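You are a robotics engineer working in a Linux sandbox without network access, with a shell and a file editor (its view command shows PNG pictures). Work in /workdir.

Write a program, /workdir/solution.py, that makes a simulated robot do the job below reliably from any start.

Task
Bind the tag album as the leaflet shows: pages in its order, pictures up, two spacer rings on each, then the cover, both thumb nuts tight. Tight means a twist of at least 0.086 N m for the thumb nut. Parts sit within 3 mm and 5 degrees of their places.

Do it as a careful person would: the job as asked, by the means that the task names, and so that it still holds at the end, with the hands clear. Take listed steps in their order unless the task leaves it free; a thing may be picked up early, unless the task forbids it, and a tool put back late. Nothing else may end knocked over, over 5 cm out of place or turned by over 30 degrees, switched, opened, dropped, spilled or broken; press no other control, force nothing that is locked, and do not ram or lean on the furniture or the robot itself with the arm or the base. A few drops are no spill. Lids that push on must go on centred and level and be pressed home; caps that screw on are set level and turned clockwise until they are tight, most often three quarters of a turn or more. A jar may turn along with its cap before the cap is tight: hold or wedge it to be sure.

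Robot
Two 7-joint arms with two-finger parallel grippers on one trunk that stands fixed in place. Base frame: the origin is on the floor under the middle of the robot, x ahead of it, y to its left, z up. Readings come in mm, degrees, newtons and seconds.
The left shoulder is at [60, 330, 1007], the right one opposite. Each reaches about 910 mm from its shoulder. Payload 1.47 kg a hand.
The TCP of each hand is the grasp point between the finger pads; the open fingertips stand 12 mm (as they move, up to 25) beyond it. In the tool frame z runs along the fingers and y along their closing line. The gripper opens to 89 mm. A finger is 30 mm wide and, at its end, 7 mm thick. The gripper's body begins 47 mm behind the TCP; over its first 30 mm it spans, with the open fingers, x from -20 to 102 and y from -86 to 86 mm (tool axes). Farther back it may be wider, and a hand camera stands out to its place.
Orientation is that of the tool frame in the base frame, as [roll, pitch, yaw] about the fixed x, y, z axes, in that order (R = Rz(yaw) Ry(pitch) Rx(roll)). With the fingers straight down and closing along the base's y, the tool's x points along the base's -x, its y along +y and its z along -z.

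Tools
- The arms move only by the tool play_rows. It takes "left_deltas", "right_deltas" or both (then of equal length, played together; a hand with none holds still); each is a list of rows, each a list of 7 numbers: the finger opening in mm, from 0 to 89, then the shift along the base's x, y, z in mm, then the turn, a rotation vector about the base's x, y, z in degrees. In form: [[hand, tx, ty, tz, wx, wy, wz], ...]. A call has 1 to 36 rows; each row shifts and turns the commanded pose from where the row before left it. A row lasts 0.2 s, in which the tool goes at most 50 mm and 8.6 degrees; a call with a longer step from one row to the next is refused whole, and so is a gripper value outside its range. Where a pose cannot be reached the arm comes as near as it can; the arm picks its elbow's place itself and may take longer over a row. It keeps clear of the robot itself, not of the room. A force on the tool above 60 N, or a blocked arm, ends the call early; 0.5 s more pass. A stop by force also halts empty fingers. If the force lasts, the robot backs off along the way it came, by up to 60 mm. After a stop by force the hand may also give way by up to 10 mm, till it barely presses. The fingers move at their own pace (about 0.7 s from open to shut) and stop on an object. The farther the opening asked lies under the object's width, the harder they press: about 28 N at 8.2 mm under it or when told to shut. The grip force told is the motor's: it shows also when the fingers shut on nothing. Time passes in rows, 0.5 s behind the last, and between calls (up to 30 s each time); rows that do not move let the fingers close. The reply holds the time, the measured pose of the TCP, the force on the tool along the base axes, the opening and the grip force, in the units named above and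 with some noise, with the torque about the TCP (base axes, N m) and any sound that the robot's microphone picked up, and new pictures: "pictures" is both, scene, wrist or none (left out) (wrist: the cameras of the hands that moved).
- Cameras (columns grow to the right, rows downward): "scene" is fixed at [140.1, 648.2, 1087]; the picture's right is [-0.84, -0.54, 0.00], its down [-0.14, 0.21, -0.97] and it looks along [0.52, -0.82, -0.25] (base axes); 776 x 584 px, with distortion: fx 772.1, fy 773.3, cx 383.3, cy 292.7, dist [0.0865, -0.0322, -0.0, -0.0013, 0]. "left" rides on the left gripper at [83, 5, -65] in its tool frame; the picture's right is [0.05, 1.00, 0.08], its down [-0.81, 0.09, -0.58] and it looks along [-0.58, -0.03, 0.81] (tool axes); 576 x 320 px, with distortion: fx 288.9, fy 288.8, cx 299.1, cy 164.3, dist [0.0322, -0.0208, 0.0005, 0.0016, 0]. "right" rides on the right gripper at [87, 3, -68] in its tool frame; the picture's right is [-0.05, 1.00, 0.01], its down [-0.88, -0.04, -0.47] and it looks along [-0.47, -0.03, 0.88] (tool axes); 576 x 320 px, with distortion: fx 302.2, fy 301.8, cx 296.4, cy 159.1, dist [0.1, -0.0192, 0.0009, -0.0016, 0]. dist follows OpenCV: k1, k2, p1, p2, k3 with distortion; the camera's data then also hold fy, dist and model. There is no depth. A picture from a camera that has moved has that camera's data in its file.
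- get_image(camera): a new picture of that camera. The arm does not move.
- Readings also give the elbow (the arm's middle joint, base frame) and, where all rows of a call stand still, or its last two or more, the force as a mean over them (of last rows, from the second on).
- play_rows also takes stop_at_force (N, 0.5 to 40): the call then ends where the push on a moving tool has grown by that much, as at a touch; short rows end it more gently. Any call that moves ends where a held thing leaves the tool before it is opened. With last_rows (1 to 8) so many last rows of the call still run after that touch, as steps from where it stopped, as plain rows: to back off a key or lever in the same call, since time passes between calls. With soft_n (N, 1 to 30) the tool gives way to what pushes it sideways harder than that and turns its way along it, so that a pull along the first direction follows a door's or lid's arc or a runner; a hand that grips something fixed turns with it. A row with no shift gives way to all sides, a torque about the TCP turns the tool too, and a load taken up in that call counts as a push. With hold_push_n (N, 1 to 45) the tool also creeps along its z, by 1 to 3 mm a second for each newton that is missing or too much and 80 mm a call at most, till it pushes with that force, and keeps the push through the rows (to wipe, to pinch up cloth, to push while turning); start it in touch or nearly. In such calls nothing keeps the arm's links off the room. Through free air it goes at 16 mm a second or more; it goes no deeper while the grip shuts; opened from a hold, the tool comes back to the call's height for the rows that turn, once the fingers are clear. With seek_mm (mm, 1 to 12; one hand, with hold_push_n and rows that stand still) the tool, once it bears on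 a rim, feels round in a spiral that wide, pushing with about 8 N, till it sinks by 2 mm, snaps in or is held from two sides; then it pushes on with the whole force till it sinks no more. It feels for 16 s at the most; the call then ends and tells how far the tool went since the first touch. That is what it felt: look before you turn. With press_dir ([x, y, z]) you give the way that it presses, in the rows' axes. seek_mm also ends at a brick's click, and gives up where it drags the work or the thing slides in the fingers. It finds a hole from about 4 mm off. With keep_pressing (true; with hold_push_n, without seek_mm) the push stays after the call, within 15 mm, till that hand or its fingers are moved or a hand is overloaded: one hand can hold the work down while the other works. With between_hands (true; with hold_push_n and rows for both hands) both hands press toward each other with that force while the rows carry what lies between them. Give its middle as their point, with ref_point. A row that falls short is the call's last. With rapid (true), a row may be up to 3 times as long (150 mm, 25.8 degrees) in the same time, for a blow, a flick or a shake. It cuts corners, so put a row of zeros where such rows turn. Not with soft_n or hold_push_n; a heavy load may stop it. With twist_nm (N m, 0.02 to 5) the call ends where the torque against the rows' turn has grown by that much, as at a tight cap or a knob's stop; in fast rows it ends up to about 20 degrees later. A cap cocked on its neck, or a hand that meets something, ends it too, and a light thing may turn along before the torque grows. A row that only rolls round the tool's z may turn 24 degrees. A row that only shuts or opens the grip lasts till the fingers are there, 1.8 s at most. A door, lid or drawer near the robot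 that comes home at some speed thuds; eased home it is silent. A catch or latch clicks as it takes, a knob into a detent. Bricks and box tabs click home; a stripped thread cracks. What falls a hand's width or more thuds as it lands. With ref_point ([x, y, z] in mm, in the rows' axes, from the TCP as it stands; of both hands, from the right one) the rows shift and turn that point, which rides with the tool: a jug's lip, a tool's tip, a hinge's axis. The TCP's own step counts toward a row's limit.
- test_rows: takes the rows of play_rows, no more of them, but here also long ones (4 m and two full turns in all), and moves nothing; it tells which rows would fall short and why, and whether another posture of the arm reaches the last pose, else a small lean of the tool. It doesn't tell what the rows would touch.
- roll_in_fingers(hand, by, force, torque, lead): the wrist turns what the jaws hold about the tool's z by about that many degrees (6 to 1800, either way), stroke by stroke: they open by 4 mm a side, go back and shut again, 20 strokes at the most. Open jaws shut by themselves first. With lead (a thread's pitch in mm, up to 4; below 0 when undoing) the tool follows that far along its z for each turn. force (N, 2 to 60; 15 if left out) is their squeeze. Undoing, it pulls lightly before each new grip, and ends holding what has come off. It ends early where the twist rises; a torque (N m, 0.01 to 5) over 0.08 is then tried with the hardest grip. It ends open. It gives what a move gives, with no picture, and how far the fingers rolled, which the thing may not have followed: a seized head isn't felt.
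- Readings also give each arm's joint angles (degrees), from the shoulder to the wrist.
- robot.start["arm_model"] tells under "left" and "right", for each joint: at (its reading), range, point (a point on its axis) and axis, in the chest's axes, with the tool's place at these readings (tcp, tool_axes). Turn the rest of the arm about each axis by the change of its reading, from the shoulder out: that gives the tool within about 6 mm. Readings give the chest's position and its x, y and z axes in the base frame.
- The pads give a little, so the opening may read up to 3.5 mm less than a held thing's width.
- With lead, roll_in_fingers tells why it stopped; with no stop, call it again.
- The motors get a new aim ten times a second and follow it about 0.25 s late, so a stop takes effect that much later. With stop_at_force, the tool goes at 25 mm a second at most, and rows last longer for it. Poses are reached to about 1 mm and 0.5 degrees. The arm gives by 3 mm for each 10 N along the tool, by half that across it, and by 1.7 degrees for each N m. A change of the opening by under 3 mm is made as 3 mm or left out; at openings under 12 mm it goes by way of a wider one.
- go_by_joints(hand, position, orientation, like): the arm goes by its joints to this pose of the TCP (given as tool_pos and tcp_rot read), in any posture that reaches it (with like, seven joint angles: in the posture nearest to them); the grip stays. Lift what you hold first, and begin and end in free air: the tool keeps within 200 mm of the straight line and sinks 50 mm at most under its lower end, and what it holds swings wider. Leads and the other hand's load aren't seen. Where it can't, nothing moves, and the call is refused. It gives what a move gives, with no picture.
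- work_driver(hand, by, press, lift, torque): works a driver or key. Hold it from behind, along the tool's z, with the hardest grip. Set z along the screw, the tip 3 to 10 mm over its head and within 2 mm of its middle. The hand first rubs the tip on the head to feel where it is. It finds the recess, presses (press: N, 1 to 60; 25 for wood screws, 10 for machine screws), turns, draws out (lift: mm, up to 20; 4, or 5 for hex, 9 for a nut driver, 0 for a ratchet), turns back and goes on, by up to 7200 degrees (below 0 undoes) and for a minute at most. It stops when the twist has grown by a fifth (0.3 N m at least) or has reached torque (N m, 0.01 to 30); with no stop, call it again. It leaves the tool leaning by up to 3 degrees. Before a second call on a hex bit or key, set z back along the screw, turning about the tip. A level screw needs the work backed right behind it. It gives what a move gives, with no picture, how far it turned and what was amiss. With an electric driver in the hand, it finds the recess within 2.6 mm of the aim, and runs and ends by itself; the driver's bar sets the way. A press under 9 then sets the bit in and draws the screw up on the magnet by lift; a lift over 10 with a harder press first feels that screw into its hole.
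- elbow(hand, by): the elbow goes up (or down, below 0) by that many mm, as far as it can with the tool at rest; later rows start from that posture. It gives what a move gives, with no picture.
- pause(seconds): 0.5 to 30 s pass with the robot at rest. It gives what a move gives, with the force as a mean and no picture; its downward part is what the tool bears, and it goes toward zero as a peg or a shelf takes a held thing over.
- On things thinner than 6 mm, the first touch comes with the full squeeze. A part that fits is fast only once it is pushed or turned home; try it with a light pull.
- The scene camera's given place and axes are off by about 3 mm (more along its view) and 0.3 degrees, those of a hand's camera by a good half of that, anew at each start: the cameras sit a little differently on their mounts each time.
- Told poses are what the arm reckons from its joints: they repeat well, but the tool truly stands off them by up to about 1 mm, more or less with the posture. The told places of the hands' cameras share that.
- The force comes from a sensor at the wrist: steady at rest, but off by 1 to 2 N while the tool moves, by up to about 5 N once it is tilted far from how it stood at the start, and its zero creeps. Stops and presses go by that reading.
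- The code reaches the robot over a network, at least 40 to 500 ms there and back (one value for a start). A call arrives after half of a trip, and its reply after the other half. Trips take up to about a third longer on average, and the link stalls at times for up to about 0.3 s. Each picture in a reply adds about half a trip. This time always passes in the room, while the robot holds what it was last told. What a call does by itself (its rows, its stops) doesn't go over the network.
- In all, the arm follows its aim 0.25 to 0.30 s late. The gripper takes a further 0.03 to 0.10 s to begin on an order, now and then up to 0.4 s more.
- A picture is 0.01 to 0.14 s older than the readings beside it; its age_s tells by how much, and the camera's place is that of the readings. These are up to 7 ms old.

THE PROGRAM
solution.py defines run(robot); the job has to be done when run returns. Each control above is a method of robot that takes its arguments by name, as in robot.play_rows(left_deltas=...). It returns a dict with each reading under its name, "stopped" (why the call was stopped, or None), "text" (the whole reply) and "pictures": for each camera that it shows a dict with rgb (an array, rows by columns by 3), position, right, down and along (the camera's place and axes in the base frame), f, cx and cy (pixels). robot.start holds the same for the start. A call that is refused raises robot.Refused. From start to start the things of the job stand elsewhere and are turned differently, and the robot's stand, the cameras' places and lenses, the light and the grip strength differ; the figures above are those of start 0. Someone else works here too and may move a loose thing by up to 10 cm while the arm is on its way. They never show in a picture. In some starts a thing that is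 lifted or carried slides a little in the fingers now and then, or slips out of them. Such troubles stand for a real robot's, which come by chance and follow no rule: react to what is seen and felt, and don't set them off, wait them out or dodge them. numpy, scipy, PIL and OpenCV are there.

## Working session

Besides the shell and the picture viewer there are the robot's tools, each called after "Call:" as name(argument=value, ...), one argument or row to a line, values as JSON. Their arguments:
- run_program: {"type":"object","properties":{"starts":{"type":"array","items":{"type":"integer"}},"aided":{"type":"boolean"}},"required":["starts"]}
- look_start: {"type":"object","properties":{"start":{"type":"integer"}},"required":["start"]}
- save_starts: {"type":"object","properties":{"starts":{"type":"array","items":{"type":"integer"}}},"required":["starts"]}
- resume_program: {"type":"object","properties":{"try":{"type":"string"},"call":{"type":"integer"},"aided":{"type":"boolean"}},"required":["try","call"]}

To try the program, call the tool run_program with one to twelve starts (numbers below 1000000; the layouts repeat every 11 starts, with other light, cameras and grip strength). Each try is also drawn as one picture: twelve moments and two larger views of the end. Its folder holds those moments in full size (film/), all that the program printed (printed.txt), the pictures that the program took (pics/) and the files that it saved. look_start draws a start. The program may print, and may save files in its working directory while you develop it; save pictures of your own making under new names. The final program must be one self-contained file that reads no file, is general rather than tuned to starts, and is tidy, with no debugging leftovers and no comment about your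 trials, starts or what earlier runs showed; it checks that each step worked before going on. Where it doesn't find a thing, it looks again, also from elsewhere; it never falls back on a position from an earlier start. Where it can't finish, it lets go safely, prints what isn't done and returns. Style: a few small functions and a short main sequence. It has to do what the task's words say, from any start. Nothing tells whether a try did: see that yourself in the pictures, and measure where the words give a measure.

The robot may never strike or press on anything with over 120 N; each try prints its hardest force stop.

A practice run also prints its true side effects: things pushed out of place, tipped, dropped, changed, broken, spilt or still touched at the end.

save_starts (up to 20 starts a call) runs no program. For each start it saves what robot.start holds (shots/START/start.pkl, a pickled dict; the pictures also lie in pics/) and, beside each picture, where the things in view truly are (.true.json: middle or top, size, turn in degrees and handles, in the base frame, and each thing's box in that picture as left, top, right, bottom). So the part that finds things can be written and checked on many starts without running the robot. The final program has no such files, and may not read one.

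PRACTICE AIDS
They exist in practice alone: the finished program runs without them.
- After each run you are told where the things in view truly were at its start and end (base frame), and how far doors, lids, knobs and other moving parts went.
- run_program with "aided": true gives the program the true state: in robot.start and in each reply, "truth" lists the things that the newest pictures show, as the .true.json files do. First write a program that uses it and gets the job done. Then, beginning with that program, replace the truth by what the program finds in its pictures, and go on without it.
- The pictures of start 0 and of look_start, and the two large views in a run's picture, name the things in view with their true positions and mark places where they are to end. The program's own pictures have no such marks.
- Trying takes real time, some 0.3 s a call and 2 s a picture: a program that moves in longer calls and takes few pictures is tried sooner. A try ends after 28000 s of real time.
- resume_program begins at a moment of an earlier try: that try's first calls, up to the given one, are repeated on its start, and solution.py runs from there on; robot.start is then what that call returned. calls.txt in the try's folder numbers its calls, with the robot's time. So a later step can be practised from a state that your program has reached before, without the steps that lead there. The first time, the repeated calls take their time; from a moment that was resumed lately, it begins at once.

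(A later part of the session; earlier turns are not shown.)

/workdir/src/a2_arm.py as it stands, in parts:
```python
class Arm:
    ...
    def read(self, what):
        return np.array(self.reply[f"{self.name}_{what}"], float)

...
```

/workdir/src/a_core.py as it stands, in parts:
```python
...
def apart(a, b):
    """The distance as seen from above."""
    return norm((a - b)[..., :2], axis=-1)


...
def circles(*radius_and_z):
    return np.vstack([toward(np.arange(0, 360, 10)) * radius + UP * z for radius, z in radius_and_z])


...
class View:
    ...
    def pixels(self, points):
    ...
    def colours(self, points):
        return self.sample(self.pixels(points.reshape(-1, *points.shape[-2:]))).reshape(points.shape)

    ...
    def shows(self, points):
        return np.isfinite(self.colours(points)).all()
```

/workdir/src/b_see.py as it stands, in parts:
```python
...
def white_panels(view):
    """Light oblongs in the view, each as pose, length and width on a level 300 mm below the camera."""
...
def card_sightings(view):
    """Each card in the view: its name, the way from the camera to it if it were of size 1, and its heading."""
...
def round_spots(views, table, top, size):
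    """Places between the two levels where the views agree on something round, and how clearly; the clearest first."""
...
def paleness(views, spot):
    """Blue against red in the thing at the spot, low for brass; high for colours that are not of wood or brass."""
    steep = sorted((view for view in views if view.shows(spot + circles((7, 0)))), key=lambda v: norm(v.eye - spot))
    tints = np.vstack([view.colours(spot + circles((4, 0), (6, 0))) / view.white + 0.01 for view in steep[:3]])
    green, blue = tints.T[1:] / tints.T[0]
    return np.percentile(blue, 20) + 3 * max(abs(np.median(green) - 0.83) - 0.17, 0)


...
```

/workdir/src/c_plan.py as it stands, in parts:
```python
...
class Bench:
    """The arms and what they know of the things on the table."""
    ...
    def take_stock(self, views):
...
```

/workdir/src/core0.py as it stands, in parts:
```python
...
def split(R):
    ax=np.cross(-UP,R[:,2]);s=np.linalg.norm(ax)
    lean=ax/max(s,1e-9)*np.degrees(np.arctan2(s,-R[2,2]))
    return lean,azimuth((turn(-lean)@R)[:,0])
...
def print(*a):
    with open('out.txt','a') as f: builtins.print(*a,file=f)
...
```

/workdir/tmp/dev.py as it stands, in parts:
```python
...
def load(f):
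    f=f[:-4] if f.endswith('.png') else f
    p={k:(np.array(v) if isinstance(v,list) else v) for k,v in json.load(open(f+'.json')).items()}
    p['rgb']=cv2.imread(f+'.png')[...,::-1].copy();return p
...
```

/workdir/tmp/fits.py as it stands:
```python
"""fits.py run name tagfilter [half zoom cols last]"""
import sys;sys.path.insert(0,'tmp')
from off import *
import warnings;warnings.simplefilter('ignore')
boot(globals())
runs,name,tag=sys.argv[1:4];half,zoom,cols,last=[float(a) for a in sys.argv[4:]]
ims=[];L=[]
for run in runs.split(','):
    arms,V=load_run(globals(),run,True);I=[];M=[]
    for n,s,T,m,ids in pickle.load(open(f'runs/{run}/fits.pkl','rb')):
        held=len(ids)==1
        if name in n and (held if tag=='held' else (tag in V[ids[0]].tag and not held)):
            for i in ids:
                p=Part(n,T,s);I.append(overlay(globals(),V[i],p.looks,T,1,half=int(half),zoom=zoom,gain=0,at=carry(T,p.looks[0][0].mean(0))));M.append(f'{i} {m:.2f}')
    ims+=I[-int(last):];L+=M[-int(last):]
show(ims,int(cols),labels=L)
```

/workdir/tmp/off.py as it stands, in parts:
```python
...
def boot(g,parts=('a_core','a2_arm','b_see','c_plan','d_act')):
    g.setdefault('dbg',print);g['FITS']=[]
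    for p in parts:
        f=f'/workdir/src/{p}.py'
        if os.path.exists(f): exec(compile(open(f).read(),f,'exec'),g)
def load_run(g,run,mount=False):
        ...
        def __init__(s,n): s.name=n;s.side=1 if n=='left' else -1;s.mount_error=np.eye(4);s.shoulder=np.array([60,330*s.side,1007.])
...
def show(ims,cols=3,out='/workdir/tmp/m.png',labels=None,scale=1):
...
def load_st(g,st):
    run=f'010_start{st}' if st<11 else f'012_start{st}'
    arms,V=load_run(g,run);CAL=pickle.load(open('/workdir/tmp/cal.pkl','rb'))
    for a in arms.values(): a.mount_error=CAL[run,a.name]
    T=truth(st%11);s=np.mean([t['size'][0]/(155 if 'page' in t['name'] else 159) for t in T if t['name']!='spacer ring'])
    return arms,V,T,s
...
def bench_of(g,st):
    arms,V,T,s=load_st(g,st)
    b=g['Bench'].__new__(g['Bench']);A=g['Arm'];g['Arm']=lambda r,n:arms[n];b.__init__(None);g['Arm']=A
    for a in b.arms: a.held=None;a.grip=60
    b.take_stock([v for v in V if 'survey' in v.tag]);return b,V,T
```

View /workdir/tmp/m.png

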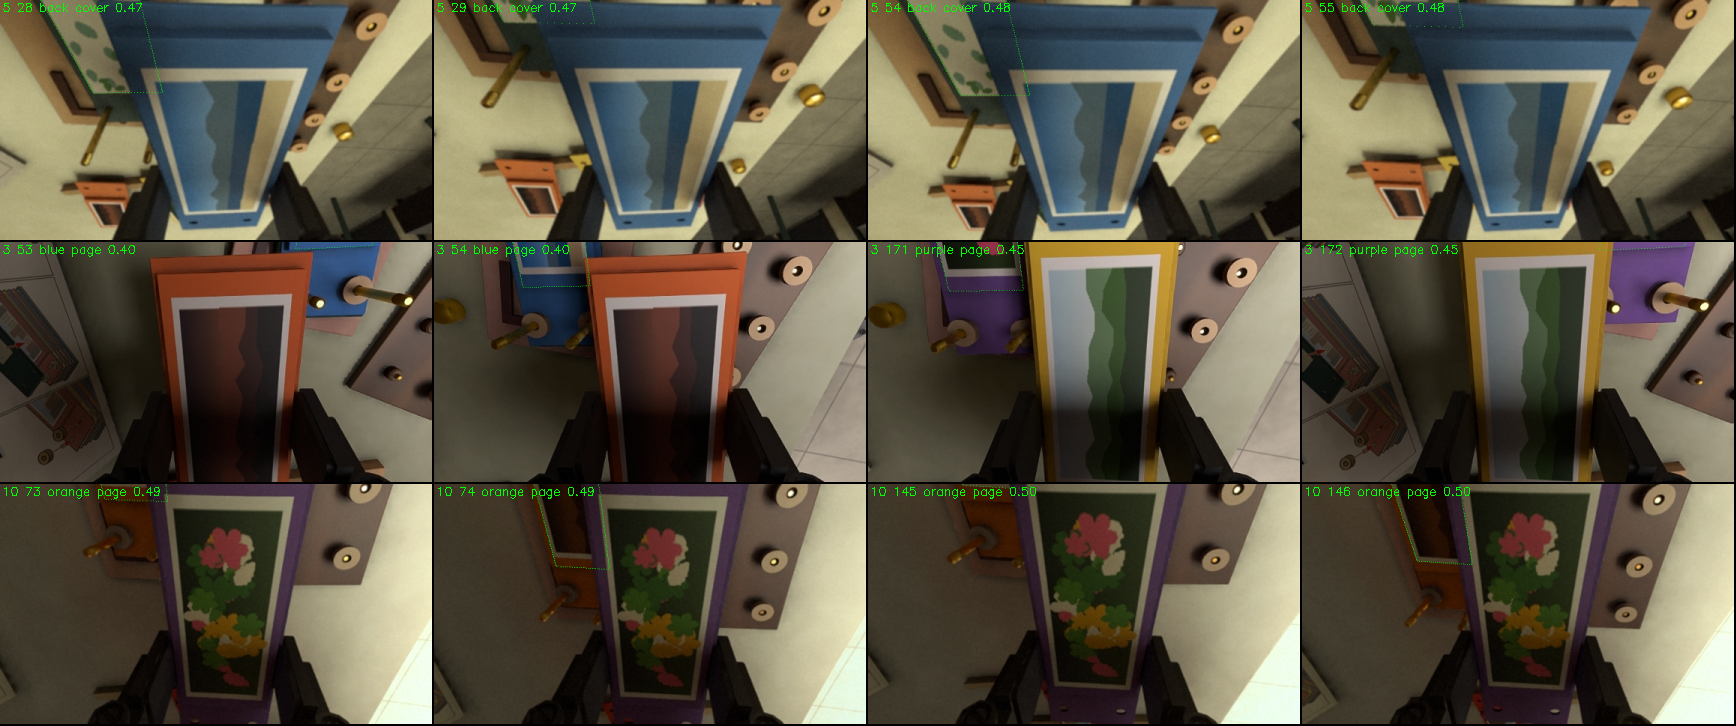

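```bash
cd /workdir; echo ST10; grep -E "^(plan ring|THREAD ring|posts|refit|BOUND ring|study)" runs/018_start10/out.txt | awk '/^THREAD/{t=t" "$NF;l=$0;next}{if(t){print l,"|",t;t=""};print}' | sed -n '15,46p' | grep -v ^study | cut -c1-190; echo ST3; grep -E "^(plan (pur|yel|nut)|stock|read_nut|TROUBLE|DRAG)" runs/018_start3/out.txt | sed -E 's/\{.*\}//; s/array//g; s/Traceback.*//' | cut -c1-200 | head -36
```

```text
ST10
plan ring [639.  69. 751.] left 0.0 [0. 0. 0. 0.] G [ 0.  0. 25.] [5. 0.] 0 post [108.  57.  26.] [40. 73. 15.] gap 5.3 37.7 tilt 0
refit ring 0.87 [0.31 0.09 0.5 ] [0. 0. 0.] [34, 35] [639.41  69.1  751.18]
refit ring 1.0 [-0.18  0.34 -0.35] [ 0.  0. -0.] [37] [662.23 176.14 821.13]
refit blue page 1.0 [0.34 0.14 0.2 ] [ 0.89 -0.15 -0.09] [36, 37] [726.72  86.55 753.66]
posts 0.7218369848934221 [-0.42  0.26  0.04] [721.67 150.51 802.39] 95.84615940615161 [ 0.51 -0.12]
THREAD ring [ 0.55 -0.95  0.  ] 4.4 |  4.7 4.5 4.1 -1.8 4.6 4.4 4.4
refit ring 1.0 [-0.29  0.21  0.15] [ 0. -0. -0.] [39] [662.52 109.61 820.99]
refit blue page 1.0 [-0.31  0.03 -0.6 ] [0.39 0.25 0.01] [38, 39] [726.41  86.58 753.07]
posts 0.7065278065355518 [-0.27  0.42  0.02] [721.47 150.92 801.49] 95.86211921105921 [0.88 0.16]
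THREAD ring [0.95 0.55 0.  ] -2.9 |  5.2 -2.9
refit ring 0.86 [0.25 0.81 0.99] [0. 0. 0.] [40, 41] [739.28 153.47 755.24]
BOUND ring [ 0.78 -0.32  0.99] [0. 0. 0.]
plan ring [647.  26. 751.] left 0.0 [0. 0. 0. 0.] G [ 0.  0. 24.] [0. 0.] 0 post [62. 70. 27.] [53. 75. 16.] gap 5.3 35.9 tilt 0
refit ring 0.98 [ 0.25 -0.05  1.  ] [0. 0. 0.] [42, 43] [647.46  26.32 751.69]
refit ring 1.0 [-2.12  0.78 -2.08] [-0. -0.  0.] [45] [666.24 207.6  818.41]
refit blue page 1.0 [0.21 0.04 0.37] [-0.65 -0.48 -0.11] [44, 45] [726.61  86.62 753.44]
posts 0.6347307275842737 [-0.27  0.13  0.11] [721.58 150.54 802.49] 95.74594344304009 [ 0.27 -0.37]
THREAD ring [ 0.55 -0.95  0.  ] 2.3 |  2.7 2.6 2.5 2.0 2.7 2.5 2.3
refit ring 1.0 [-0.16 -0.    0.46] [-0. -0.  0.] [47] [665.37 206.36 820.35]
refit blue page 1.0 [0.13 0.18 0.14] [-0.04 -0.13  0.06] [46, 47] [726.75  86.8  753.58]
posts 0.6055039992699256 [-0.27  0.26  0.06] [721.5  150.59 802.73] 95.80598776012758 [ 0.24 -0.5 ]
THREAD ring [1.05 1.82 0.  ] -3.2 |  2.7 2.6 2.1 2.8 2.5 2.7 2.7 2.5 2.3 -3.2
refit ring 0.87 [-0.08  0.36 -0.74] [-0.  0. -0.] [48, 49] [702.95 149.5  755.08]
BOUND ring [ 0.35  0.04 -0.75] [-0.  0. -0.]
ST3
stock 1.0844571549564899 744.4136420425502  10 [([812.04, 184.62, 750.41]), ([ 742.2 , -160.31,  765.41])]
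read_nut [811.81 183.81 751.5 ] [0. 0. 1.] -0.2535961616969311
plan nut [812. 184. 751.] left 0.4 [0.  0.  0.4 0. ] G [ 0.  0. 27.] [20.  0.] 0 post [36. 52. 15.] [77. 69. 86.] gap 5.5 50.7 tilt 0
read_nut [ 742.04 -160.51  762.95] [0. 0. 1.] -0.2450090480176461
plan nut [ 742. -160.  763.] right 0.4 [0.  0.  0.4 0. ] G [ 0.  0. 27.] [20.  0.] 45 post [89. 48. 43.] [31. 55. 27.] gap 6.6 6.1 tilt 0
read_nut [550.77 260.41 751.35] [0. 0. 1.] -0.20871201889149948
plan nut [551. 260. 751.] left 0.4 [0.  0.  0.4 0. ] G [ 0.  0. 27.] [20.  0.] 75 post [231.  50. 111.] [77. 69. 86.] gap 5.4 50.7 tilt 0
TROUBLE the blue page is not where it should be 
stock 1.0844571549564899 744.4136420425502  8 [([812.4 , 183.33, 753.41]), ([550.83, 260.75, 753.41])]
plan purple page [ 706. -220.  759.] right 22.7 [ 0.4 14.1  8.2  2.4] G [-73.   2.  19.] [25.  7.] 3 post [ 24.  90. 103.] [ 2. 76. 90.] gap 4.6 17.5 tilt 6
DRAG pu [-22. -21.]
plan purple page [ 682. -244.  756.] right 26.9 [ 0.  12.4 14.4  2.4] G [-78.   3.  23.] [30.  7.] 4 post [ 48.  87. 107.] [ 3. 76. 93.] gap 4.4 22.1 tilt 6
DRAG pu [-22. -20.]
plan purple page [ 660. -264.  756.] right 26.9 [ 0.  12.4 14.4  2.4] G [-78.   3.  23.] [30.  7.] 4 post [ 76.  82. 109.] [ 3. 76. 93.] gap 4.4 22.1 tilt 6
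DRAG pu [-23. -20.]
plan purple page [ 634. -284.  756.] right 24.5 [ 2.6 13.5  8.4  2.4] G [-75.   2.  19.] [30.  7.] 4 post [111.  76. 111.] [ 2. 76. 93.] gap 1.0 17.2 tilt 6
DRAG pu [-23. -19.]
plan purple page [ 609. -304.  756.] right 26.5 [ 4.5 13.5  8.4  2.4] G [-75.   2.  19.] [30.  7.] 4 post [142.  72. 113.] [ 2. 76. 93.] gap 0.5 17.2 tilt 6
DRAG pu [-24. -18.]
plan purple page [ 583. -322.  756.] right 24.4 [ 2.5 13.5  8.4  2.4] G [-75.   2.  19.] [30.  7.] 4 post [173.  68. 114.] [ 2. 76. 93.] gap 1.0 17.2 tilt 6
TROUBLE there is no way to take the purple page ck (most recent call last):
stock 1.0844571549564899 744.4136420425502  6 [([811.92, 183.92, 753.41]), ([551.56, 260.26, 753.41])]
plan purple page [ 583. -322.  756.] right 13.2 [2.5 6.4 4.3 2.4] G [-36.   2.  19.] [30.  7.] 4 post [178.  65. 112.] [10. 67. 94.] gap 1.0 17.7 tilt 7
plan yellow page [ 680. -295.  756.] right 16.2 [1.3 6.7 8.2 2.4] G [-73.   2.  19.] [25.  7.] 3 post [122.  60. 119.] [10. 69. 93.] gap 1.4 11.5 tilt 6
TROUBLE the yellow page is not in the hand ))
stock 1.0844571549564899 744.4136420425502  4 [([816.73, 170.46, 807.41]), ([811.04, 184.22, 753.41]), ([551.2 , 260.47, 753.41]), ([971.31, 154.65, 789.41])]
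plan yellow page [659. -43. 755.] left 1.5 [0.  0.  1.5 0. ] G [ 3. -0. 18.] [10. -0.] 180 post [43. 67. 56.] [28. 77. 62.] gap 4.0 20.7 tilt 0
TROUBLE the purple page is not where it should be 
stock 1.0844571549564899 744.4136420425502  4 [([811.77, 183.67, 750.41]), ([551.65, 260.83, 753.41])]
plan yellow page [658. -43. 750.] left 2.2 [0.2 0.  1.9 0. ] G [-10.   0.  21.] [10.  0.] 180 post [32. 71. 54.] [23. 77. 61.] gap 2.1 25.3 tilt 0
TROUBLE the purple page is not where it should be 
stock 1.0844571549564899 744.4136420425502  4 [([811.76, 183.7 , 753.41]), ([551.14, 260.19, 753.41]), ([962.73, 154.48, 804.41])]
plan yellow page [658. -47. 771.] left 2.4 [0.  0.  2.4 0. ] G [-46.   0.  19.] [20.  0.] 180 post [36. 63. 58.] [24. 72. 63.] gap 20.1 21.0 tilt 0
TROUBLE the yellow page does not sit in its place 
stock 1.0844571549564899 744.4136420425502  4 [([811.56, 183.77, 753.41]), ([551.01, 260.77, 750.41])]
TROUBLE no yellow page is in sight 
```

```bash
cd /workdir; echo ST2; grep -E "^(plan nut|stock|read_nut|refit nut|TROUBLE)" runs/018_start2/out.txt | sed -E 's/\{.*\}//; s/array//g; s/Traceback.*//' | cut -c1-170 | sed -n '1p;15,42p'
```

```text
ST2
stock 0.9500752857253 733.6993672754518  10 [([ 734.64, -180.87,  757.7 ]), ([706.79, -97.54, 742.7 ]), ([ 788.34, -216.93,  739.7 ]), ([639.2, 358.9, 739.7]), ([654.6 , 
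refit nut 0.72 [-0.11 -0.07 -0.29] [-0.36  0.   -0.  ] [32, 33] [628.61 257.8  736.84]
plan nut [629. 258. 737.] left 47.8 [44.9  3.   0.   0.4] G [-22.   0.  10.] [78. -0.] 0 post [208.  35. 164.] [ 57.  86. 122.] gap -2.6 1.0 tilt 22
plan nut [629. 258. 737.] left 0.4 [0.4 0.  0.  0. ] G [-24.  -0.   0.] [-86.   4.] 90 post [151.  55.   7.] [149.  56.   7.] gap 1.9 5.4 tilt 90
refit nut 0.54 [ 0.36  0.35 -1.76] [0.5 0.  0. ] [34, 35] [628.97 258.15 735.08]
read_nut [550.08 -58.63 739.15] [0. 0. 1.] -0.2085399526917403
refit nut 0.9 [-0.04 -0.   -0.14] [0. 0. 0.] [150, 151] [550.04 -58.63 739.01]
plan nut [550. -59. 739.] left 0.4 [0.  0.  0.4 0. ] G [ 0.  0. 26.] [20.  0.] 15 post [143.  46.  75.] [30. 70. 68.] gap 2.9 6.0 tilt 0
refit nut 0.77 [ 0.26 -1.01 -0.01] [0. 0. 0.] [152, 153] [550.29 -59.64 739.  ]
refit nut 0.95 [-0.58 -0.31  0.11] [ 0. -0.  0.] [155] [695.65 103.28 825.31]
refit nut 0.78 [ 1.61  1.83 -0.74] [ 0. -0.  0.] [156, 157] [760.82 103.24 797.37]
read_nut [628.37 258.17 736.13] [-1.   -0.05  0.  ] -0.014196583754382099
refit nut 0.72 [ 0.    0.   -0.01] [-0.09  0.    0.  ] [158, 159] [628.37 258.17 736.13]
plan nut [628. 258. 736.] left 57.2 [54.4  2.8  0.   0.2] G [-22.  -0.  10.] [78. -0.] 0 post [209.  34. 165.] [ 18. 101. 122.] gap -3.3 1.0 tilt 22
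plan nut [628. 258. 736.] left 1.8 [1.8 0.  0.  0. ] G [-24.  -0.  -0.] [-87.   3.] 90 post [151.  55.   7.] [149.  56.   7.] gap 1.2 5.4 tilt 90
refit nut 0.59 [ 0.55 -0.08 -1.57] [-0.05  0.    0.  ] [160, 161] [628.92 258.09 734.56]
read_nut [632.76 261.25 735.9 ] [-0.68 -0.73 -0.  ] 0.004270737446690124
refit nut 0.54 [-1.3  -0.78  4.66] [30.7  0.   0. ] [162, 163] [631.46 260.46 740.56]
TROUBLE the nut is not where it should be     ~~~~^^^^^^^
stock 0.9500752857253 733.6993672754518  0 [([591.17, 120.76, 739.7 ]), ([621.93,  33.46, 739.7 ]), ([575.37,  43.66, 742.7 ]), ([628.94,  73.13, 742.7 ]), ([655.14, 189.
read_nut [588.72 119.38 740.49] [ 0.39 -0.92 -0.  ] 0.0020928410086548947
refit nut 0.41 [-1.69  1.54 -2.16] [-3.21  0.   -0.  ] [182, 183] [587.04 120.92 738.33]
TROUBLE the nut is not where it should be     ~~~~^^^^^^^
stock 0.9500752857253 733.6993672754518  0 [([629.57,  72.15, 742.7 ]), ([646.28, 150.93, 739.7 ]), ([621.78,  33.58, 742.7 ]), ([612.88,  -6.89, 742.7 ]), ([637.67, 111.
read_nut [626.49  69.46 739.03] [ 0.3  -0.95  0.  ] -0.006883117058759234
refit nut 0.52 [-1.08 -0.1  -2.37] [-5.07  0.    0.  ] [202, 203] [625.41  69.36 736.65]
TROUBLE the nut is not where it should be     ~~~~^^^^^^^
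stock 0.9500752857253 733.6993672754518  0 [([575.08,  43.37, 742.7 ]), ([621.78,  33.21, 742.7 ]), ([609.3 , 201.75, 742.7 ]), ([647.19, 151.05, 739.7 ]), ([638.92, 112.
read_nut [572.57  42.52 738.52] [0. 0. 1.] -0.1776816764165895
```

```bash
cd /workdir; grep -E "^(plan nut|read_nut)" runs/018_start2/out.txt | head -9 | cut -c1-170; python tmp/fits.py 018_start2 nut "" 45 2 9 400 >/dev/null; python - <<'E'
import cv2
a=cv2.imread('/workdir/tmp/m.png')[:184*3];cv2.imwrite('/workdir/tmp/a.png',a)
E
python tmp/fits.py 018_start10,018_start3 ring held 45 2 9 9; python - <<'E'
import cv2,numpy as np
cv2.imwrite('/workdir/tmp/m.png',np.vstack([cv2.imread('/workdir/tmp/a.png'),cv2.imread('/workdir/tmp/m.png')]))
E
```

```text
read_nut [ 735.1  -180.48  756.33] [0. 0. 1.] -0.24217574295344496
plan nut [ 735. -180.  756.] right 0.2 [0.  0.2 0.  0.2] G [ 0.  0. 23.] [0. 0.] 0 post [32. 76. 13.] [164.  53.  29.] gap 2.7 4.1 tilt 0
read_nut [550.02 -58.66 738.79] [0. 0. 1.] -0.2099583380543502
plan nut [550. -59. 739.] left 0.4 [0.  0.  0.4 0. ] G [ 0.  0. 26.] [20.  0.] 15 post [143.  46.  75.] [59. 65. 72.] gap 2.6 18.9 tilt 0
read_nut [707.25 -97.71 740.68] [ 0.1   0.99 -0.  ] 0.0013320798471064899
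plan nut [707. -98. 738.] right 27.7 [25.3  2.4  0.   0. ] G [22.  0. 10.] [78.  0.] -180 post [ 6. 90. 58.] [18. 51. 92.] gap -1.0 1.0 tilt 22
plan nut [707. -98. 738.] left 0.4 [0.  0.  0.4 0. ] G [27.  0.  0.] [-35. -53.] 65 post [25. 54. 15.] [176.  48.  92.] gap 3.7 5.6 tilt 90
read_nut [628.72 257.86 737.13] [-1.   -0.06  0.  ] -0.014124602595291856
plan nut [629. 258. 737.] left 47.8 [44.9  3.   0.   0.4] G [-22.   0.  10.] [78. -0.] 0 post [208.  35. 164.] [ 57.  86. 122.] gap -2.6 1.0 tilt 22
```

View /workdir/tmp/m.png

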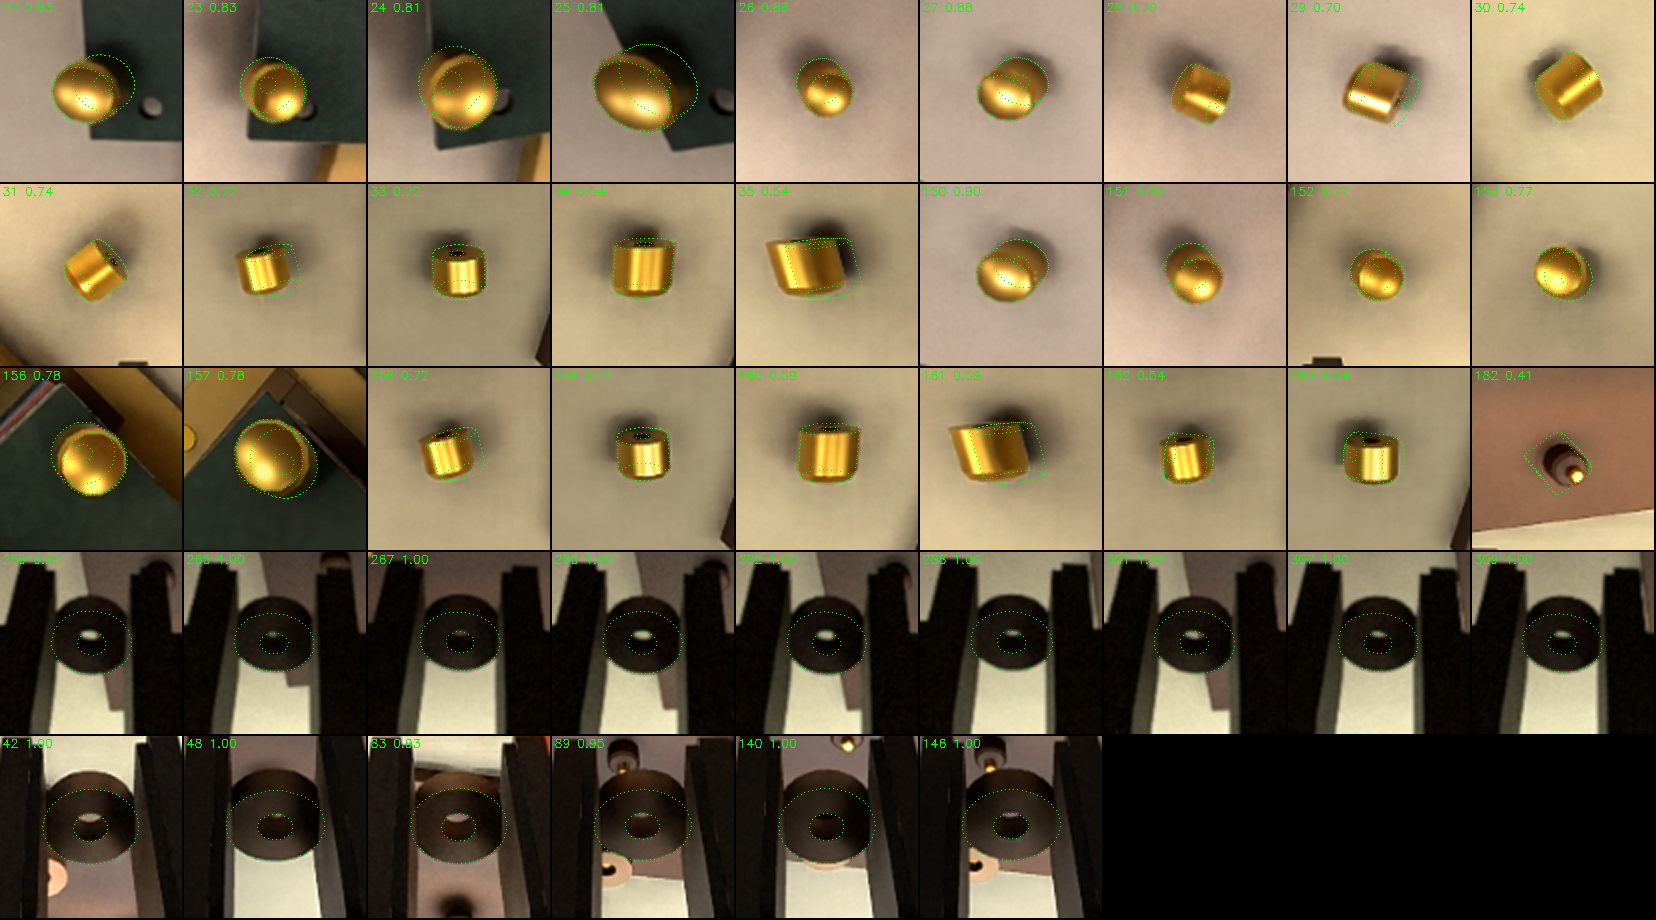

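```bash
cd /workdir; F() { sed -E 's/ J \[[^]]*\]//; s/ rt [0-9.]+//; s/work.bind.//;s/bind.fetch.//' | cut -c1-190; }; grep -B4 -m1 "TROUBLE the yellow page is not in" runs/018_start3/out.txt | F; grep -B14 -m1 "TROUBLE the nut is not in" runs/018_start10/out.txt | grep -v "^settle\|^study"| F; cat > tmp/t26.py <<'E'
import sys;sys.path.insert(0,'tmp')
from off import *
boot(globals())
for run in sorted(sum([glob.glob(f'/workdir/runs/{a}*') for a in sys.argv[1:]],[])):
    D=pickle.load(open(f'{run}/views.pkl','rb'));o=[]
    for n,s,T,m,ids in pickle.load(open(f'{run}/fits.pkl','rb')):
        if len(ids)==1 and (n in('ring','nut') or 'study' in D[ids[0]]['tag']):
            d=D[ids[0]];h=inv(d['tool'])@T;o.append(f"{d['arm'][0]}{n[:2]}{h[1,3]:+.1f}")
    print(run[14:],{d['arm'][0]:d['mount_error'][:3,3].round(1).tolist() for d in D},*o[:22])
E
python tmp/t26.py 018 014_start1 014_start6
```

```text
  416 r fetch/take/grasp/play t 869.5 p [675.2, -367.6, 779.7] F [-1.3, -0.3, 4.0] 0.01 w 55.1 26.7 
  417 r take/play t 871.0 p [673.9, -367.1, 793.1] F [0.0, 0.3, 0.3] 0.0 w 55.1 26.3 
study [-0.25  0.5   1.  ] [-0.6  0.5  1. ] 8.296471093745403
  418 r thread/study/look/play t 874.4 p [639.1, -16.7, 861.9] F [-0.2, -0.1, 0.2] -0.01 w 48.5 0.1 STOP row 13 (right hand): the held thing left the tool; the comm
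TROUBLE the yellow page is not in the hand ))
  1326 l thread/probe/settle/play t 2375.6 p [702.6, 154.0, 843.2] F [0.0, 0.6, -1.2] 0.04 w 17.2 25.7 
  1327 l thread/probe/settle/play t 2376.8 p [701.5, 153.8, 844.4] F [0.1, 0.5, -1.2] 0.05 w 17.2 25.8 
  1328 l thread/probe/feel/play t 2380.7 p [701.5, 153.5, 836.9] F [-0.2, 0.6, -0.3] 0.03 w 17.2 25.5 STOP row 16 (left hand): the force on the tool changed by as muc
THREAD nut (4.5, 0, 0) 4.3
  1329 l thread/probe/settle/play t 2382.2 p [703.2, 149.0, 847.7] F [-0.1, 0.5, -1.4] 0.04 w 17.2 25.8 
  1330 l thread/probe/settle/play t 2383.5 p [703.3, 149.1, 844.4] F [-0.2, 0.5, -1.2] 0.04 w 17.2 26.0 
  1331 l thread/probe/settle/play t 2384.7 p [702.6, 149.6, 843.6] F [0.1, 0.2, -1.2] 0.05 w 17.2 25.6 
  1332 l thread/probe/feel/play t 2387.8 p [702.7, 148.5, 839.3] F [-1.0, -0.4, 1.7] 0.04 w 13.7 19.4 STOP row 13 (left hand): the force on the tool changed by as muc
THREAD nut 0 6.8
  1333 l thread/probe/settle/play t 2388.6 p [701.8, 151.6, 845.6] F [0.0, 0.1, -0.9] 0.05 w 6.7 0.0 STOP row 1 (left hand): the held thing left the tool; the comman
TROUBLE the nut is not in the hand d not (name == "ring" and arm.reply["stopped"]):
014_start1 {'l': [-0.7, 0.0, 0.9], 'r': [-5.1, -0.9, 1.5]} lbl-0.1 lri-0.4 lri-0.4 ror+0.3 lri-0.6 lri-0.3 lpu-0.0 lri-0.4 lri-0.1 lye-0.2 lri-0.2 lri+0.2 rre+0.2 lri-0.3 lri-0.3 rfr-0.4 lnu-0.2 lnu-0.4
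014_start6 {'l': [-1.3, 0.3, -0.9], 'r': [-2.3, 0.9, 2.4]} lbl+0.1 lri-0.1 lri-0.1 ror-0.3 lri+0.1 lri-0.1 lpu-0.2 lri-0.1 lri-0.0 lye-0.2 lri+0.2 lri-0.1 rre-0.2 lri+0.0 lri-0.1 rfr+0.0 lnu+0.3 lnu-0.1
018_start10 {'l': [-1.0, -0.2, -3.0], 'r': [0.3, 1.6, -3.6]} lbl-0.5 lri-0.1 lri-0.3 lri-0.3 lri-0.3 ror+0.1 lri+0.2 lri+0.0 lri-0.4 lpu-0.3 lpu-0.4 lpu-0.4 lpu-0.2 lpu-0.4 lpu-0.1 lpu-0.2 lpu-0.4 lpu-0.4 lpu-0.0 lri+0.0 lri-0.5 lri-0.4
018_start2 {'l': [0.3, 1.2, 3.0], 'r': [-2.1, -0.6, -0.2]} lbl+0.4 lri+0.0 lri-0.2 ror-0.3 lri+0.2 lri+0.0 lpu+0.4 lri+0.2 lri-0.1 lye+0.3 lri-0.1 lri+0.0 rre-0.4 lri+0.1 lri+0.2 rfr-0.5 lnu-0.0
018_start3 {'l': [-1.9, -1.0, 1.0], 'r': [-0.2, 0.8, -0.9]} lbl+0.1 lri+0.3 lri+0.1 lor-0.2 lor-0.0 lri-0.3 lri-0.0 rpu+0.2 lri-0.2 lri-0.1 lye+0.2 lye-0.2 lye-0.5 lye+0.2 lye+0.2
018_start5 {'l': [1.6, 1.7, 0.5], 'r': [-0.2, 0.9, 1.4]} rbl+0.1 rbl-0.0 rbl-0.5 rbl-0.1 rbl+0.2 rbl-0.1 rbl-0.2 rbl-0.1 rbl-0.3 rbl+0.0
```

```bash
cd /workdir; cat > tmp/t27.py <<'E'
import sys;sys.path.insert(0,'tmp')
from off import *
import re
boot(globals())
for run in sorted(sum([glob.glob(f'/workdir/runs/{a}*') for a in sys.argv[1:]],[])):
    D=pickle.load(open(f'{run}/views.pkl','rb'));o=[]
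    for l in open(run+'/out.txt'):
        if l.startswith('refit'):
            b=re.findall(r'\[([^]]*)\]',l)
            if len(b)<3 or ',' in b[2]: continue
            d=D[int(b[2])];sh=np.array(b[0].split(),float);t=np.array(b[1].split(),float)
            if norm(sh)>1.9: o.append(f"{l[6:8]}{(sh@d['tool'][:3,:3]).round(1).tolist()}p{np.degrees(np.arcsin(d['tool'][2,0])):.0f}"+(f"r{t[1]:.0f}" if t.any() else ''))
    if o: print(run[14:],*[x.replace(' ','') for x in o])
E
python tmp/t27.py 012 014 018
```

```text
014_start1 pu[0.9,-0.1,3.0]p-15r-9
014_start5 ri[-2.1,0.3,2.8]p15
014_start6 ye[-0.5,-0.5,-2.0]p-13r-0
018_start10 ri[-2.1,-0.8,2.1]p0 ri[-2.0,-0.7,2.1]p-0 pu[0.0,-0.3,2.8]p6r-4 ri[-2.0,-0.0,2.2]p-0 ri[-2.3,-0.4,2.0]p5 ri[-1.9,-0.3,2.4]p0
018_start3 ye[-1.4,-0.3,1.8]p10r-4
```

```bash
cd /workdir; cat > tmp/t28.py <<'E'
import sys;sys.path.insert(0,'tmp')
from off import *
import warnings;warnings.simplefilter('ignore')
from multiprocessing import Pool
boot(globals());dbg=lambda *a:0
def job(a):
    run,k=a
    if isinstance(run,int): b,V,T=bench_of(globals(),run);S=b.views;top=b.table+40
    else:
        arms,V=load_run(globals(),run,True);S=[v for v in V if 'survey' in v.tag]
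        b=Bench.__new__(Bench);A=globals()['Arm'];globals()['Arm']=lambda r,n:arms[n];b.__init__(None);globals()['Arm']=A
        b.take_stock(S[:18]);S=S[18*k:18*k+18];top=b.table+78
    out=[]
    for spot,clear in round_spots(S,b.table,top,b.size):
        pale=paleness(S,spot)/b.wood
        if clear>.66 and .78<pale<1.4 or clear-max(pale,.6)<-.3: continue
        vs=sorted((v for v in S if v.shows(spot+circles((15,0)))),key=lambda v:norm(v.eye-spot))[:2]
        if not vs: continue
        def Y(r): 
            c=np.log(np.vstack([v.colours(spot+circles(*[(x,0) for x in r]))/v.white+.06 for v in vs]));return c[:,1]-c[:,2]
        yi,yo=np.median(Y((3,5,6.5))),np.median(Y((13,15)))
        im=cv2.getRectSubPix(vs[0].picture['rgb'],(36,36),tuple(map(float,vs[0].pixels(spot))))/vs[0].white*200
        out.append((im,clear,pale,yi,yo,spot))
    return out
J=[(s,0) for s in range(22)]+[('018_start2',1),('018_start2',4),('018_start10',7),('018_start10',9),('018_start3',3),('018_start3',5)]
R=Pool(4).map(job,J);pickle.dump(R,open('tmp/cands.pkl','wb'))
A=sorted([c for r in R for c in r],key=lambda c:c[4]-c[3]);print(len(A))
show([c[0] for c in A[:120]],20,labels=[f'{c[3]-c[4]:.2f} {c[1]-max(c[2],.6):.1f}'.replace('0.','.') for c in A],scale=2.2)
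E
python tmp/t28.py
```

```text
multiprocessing.pool.RemoteTraceback: 
"""
Traceback (most recent call last):
  File "/workdir/tmp/t28.py", line 8, in job
    if isinstance(run,int): b,V,T=bench_of(globals(),run);S=b.views;top=b.table+40
                                  ~~~~~~~~^^^^^^^^^^^^^^^
  File "/workdir/tmp/off.py", line 62, in bench_of
    b.take_stock([v for v in V if 'survey' in v.tag]);return b,V,T
    ~~~~~~~~~~~~^^^^^^^^^^^^^^^^^^^^^^^^^^^^^^^^^^^^^
  File "/workdir/src/c_plan.py", line 64, in take_stock
    raise Trouble("the back cover is not in sight")
Trouble: the back cover is not in sight
"""

The above exception was the direct cause of the following exception:

Traceback (most recent call last):
  File "/workdir/tmp/t28.py", line 26, in <module>
    R=Pool(4).map(job,J);pickle.dump(R,open('tmp/cands.pkl','wb'))
Trouble: the back cover is not in sight
```

View /workdir/tmp/m.png

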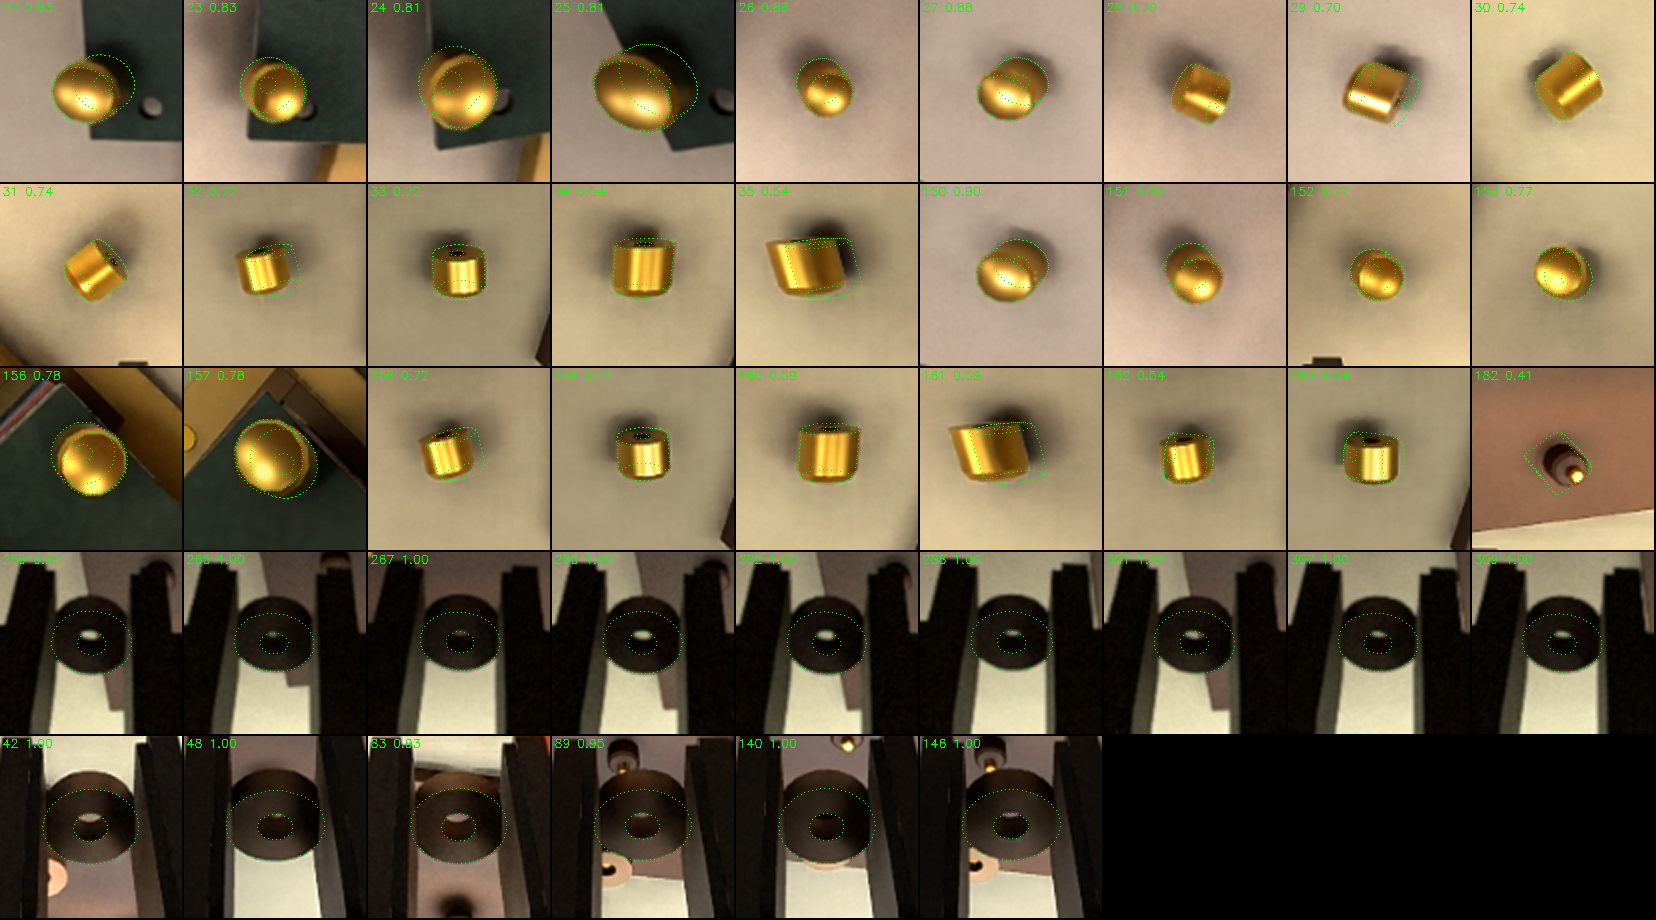

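```bash
cd /workdir; python - <<'E'
s=open('tmp/t28.py').read()
s=s.replace("R=Pool(4).map(job,J)","""def job2(a):
    try: return job(a)
    except Trouble as e:
        arms,V,T,s=load_st(globals(),a[0]);print(a,e,len(V),set(v.tag for v in V));return []
R=Pool(4).map(job2,J)""")
open('tmp/t28.py','w').write(s)
E
python tmp/t28.py
```

```text
(9, 0) the back cover is not in sight 32 {'', 'cal/look', 'jig/look', 'survey/look'}
97
```

View /workdir/tmp/m.png

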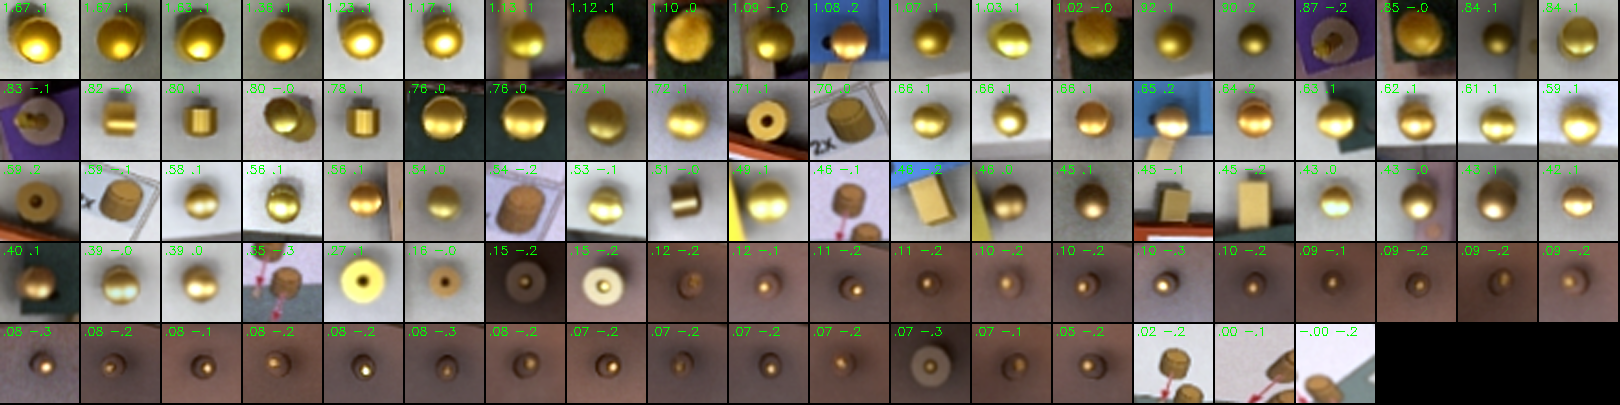

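```bash
cd /workdir; cat > tmp/t29.py <<'E'
import sys;sys.path.insert(0,'tmp')
from off import *
import warnings;warnings.simplefilter('ignore')
boot(globals());dbg=lambda *a:0
R=pickle.load(open('tmp/cands.pkl','rb'))
for i,r in enumerate(R[:22]):
    for c in r:
        if c[3]-c[4]<.3: print(i,np.round(c[1:5],2),c[5].round())
arms,V,T,s=load_st(globals(),9);S=[v for v in V if 'survey' in v.tag];print(len(S))
at=np.array([703,-139,755.]);ims=[]
for v in sorted(S,key=lambda v:norm(v.eye-at))[:4]:
    print([(p[:2,3].round(),round(l),round(w)) for p,l,w in white_panels(v) if apart(p[:3,3],at)<50],[n for n,*_ in card_sightings(v)]);ims.append(v.picture['rgb'])
show(ims,4,scale=.7)
E
python tmp/t29.py | cut -c1-330
```

```text
2 [0.46 0.65 0.21 0.11] [612.  -7. 746.]
2 [0.44 0.69 0.17 0.04] [655. 192. 743.]
13 [0.68 0.69 0.17 0.01] [711. -83. 748.]
13 [ 0.61  0.68 -0.02 -0.02] [964.  26. 769.]
16 [ 0.52  0.68 -0.06 -0.05] [ 973. -116.  760.]
18 [ 0.48  0.7   0.   -0.02] [952.  63. 776.]
19 [ 0.82  0.68  0.26 -0.01] [ 558. -107.  760.]
12
[] ['red page', 'red page', 'red page', 'red page', 'red page', 'red page']
[] []
[] []
[] ['yellow page', 'yellow page']
```

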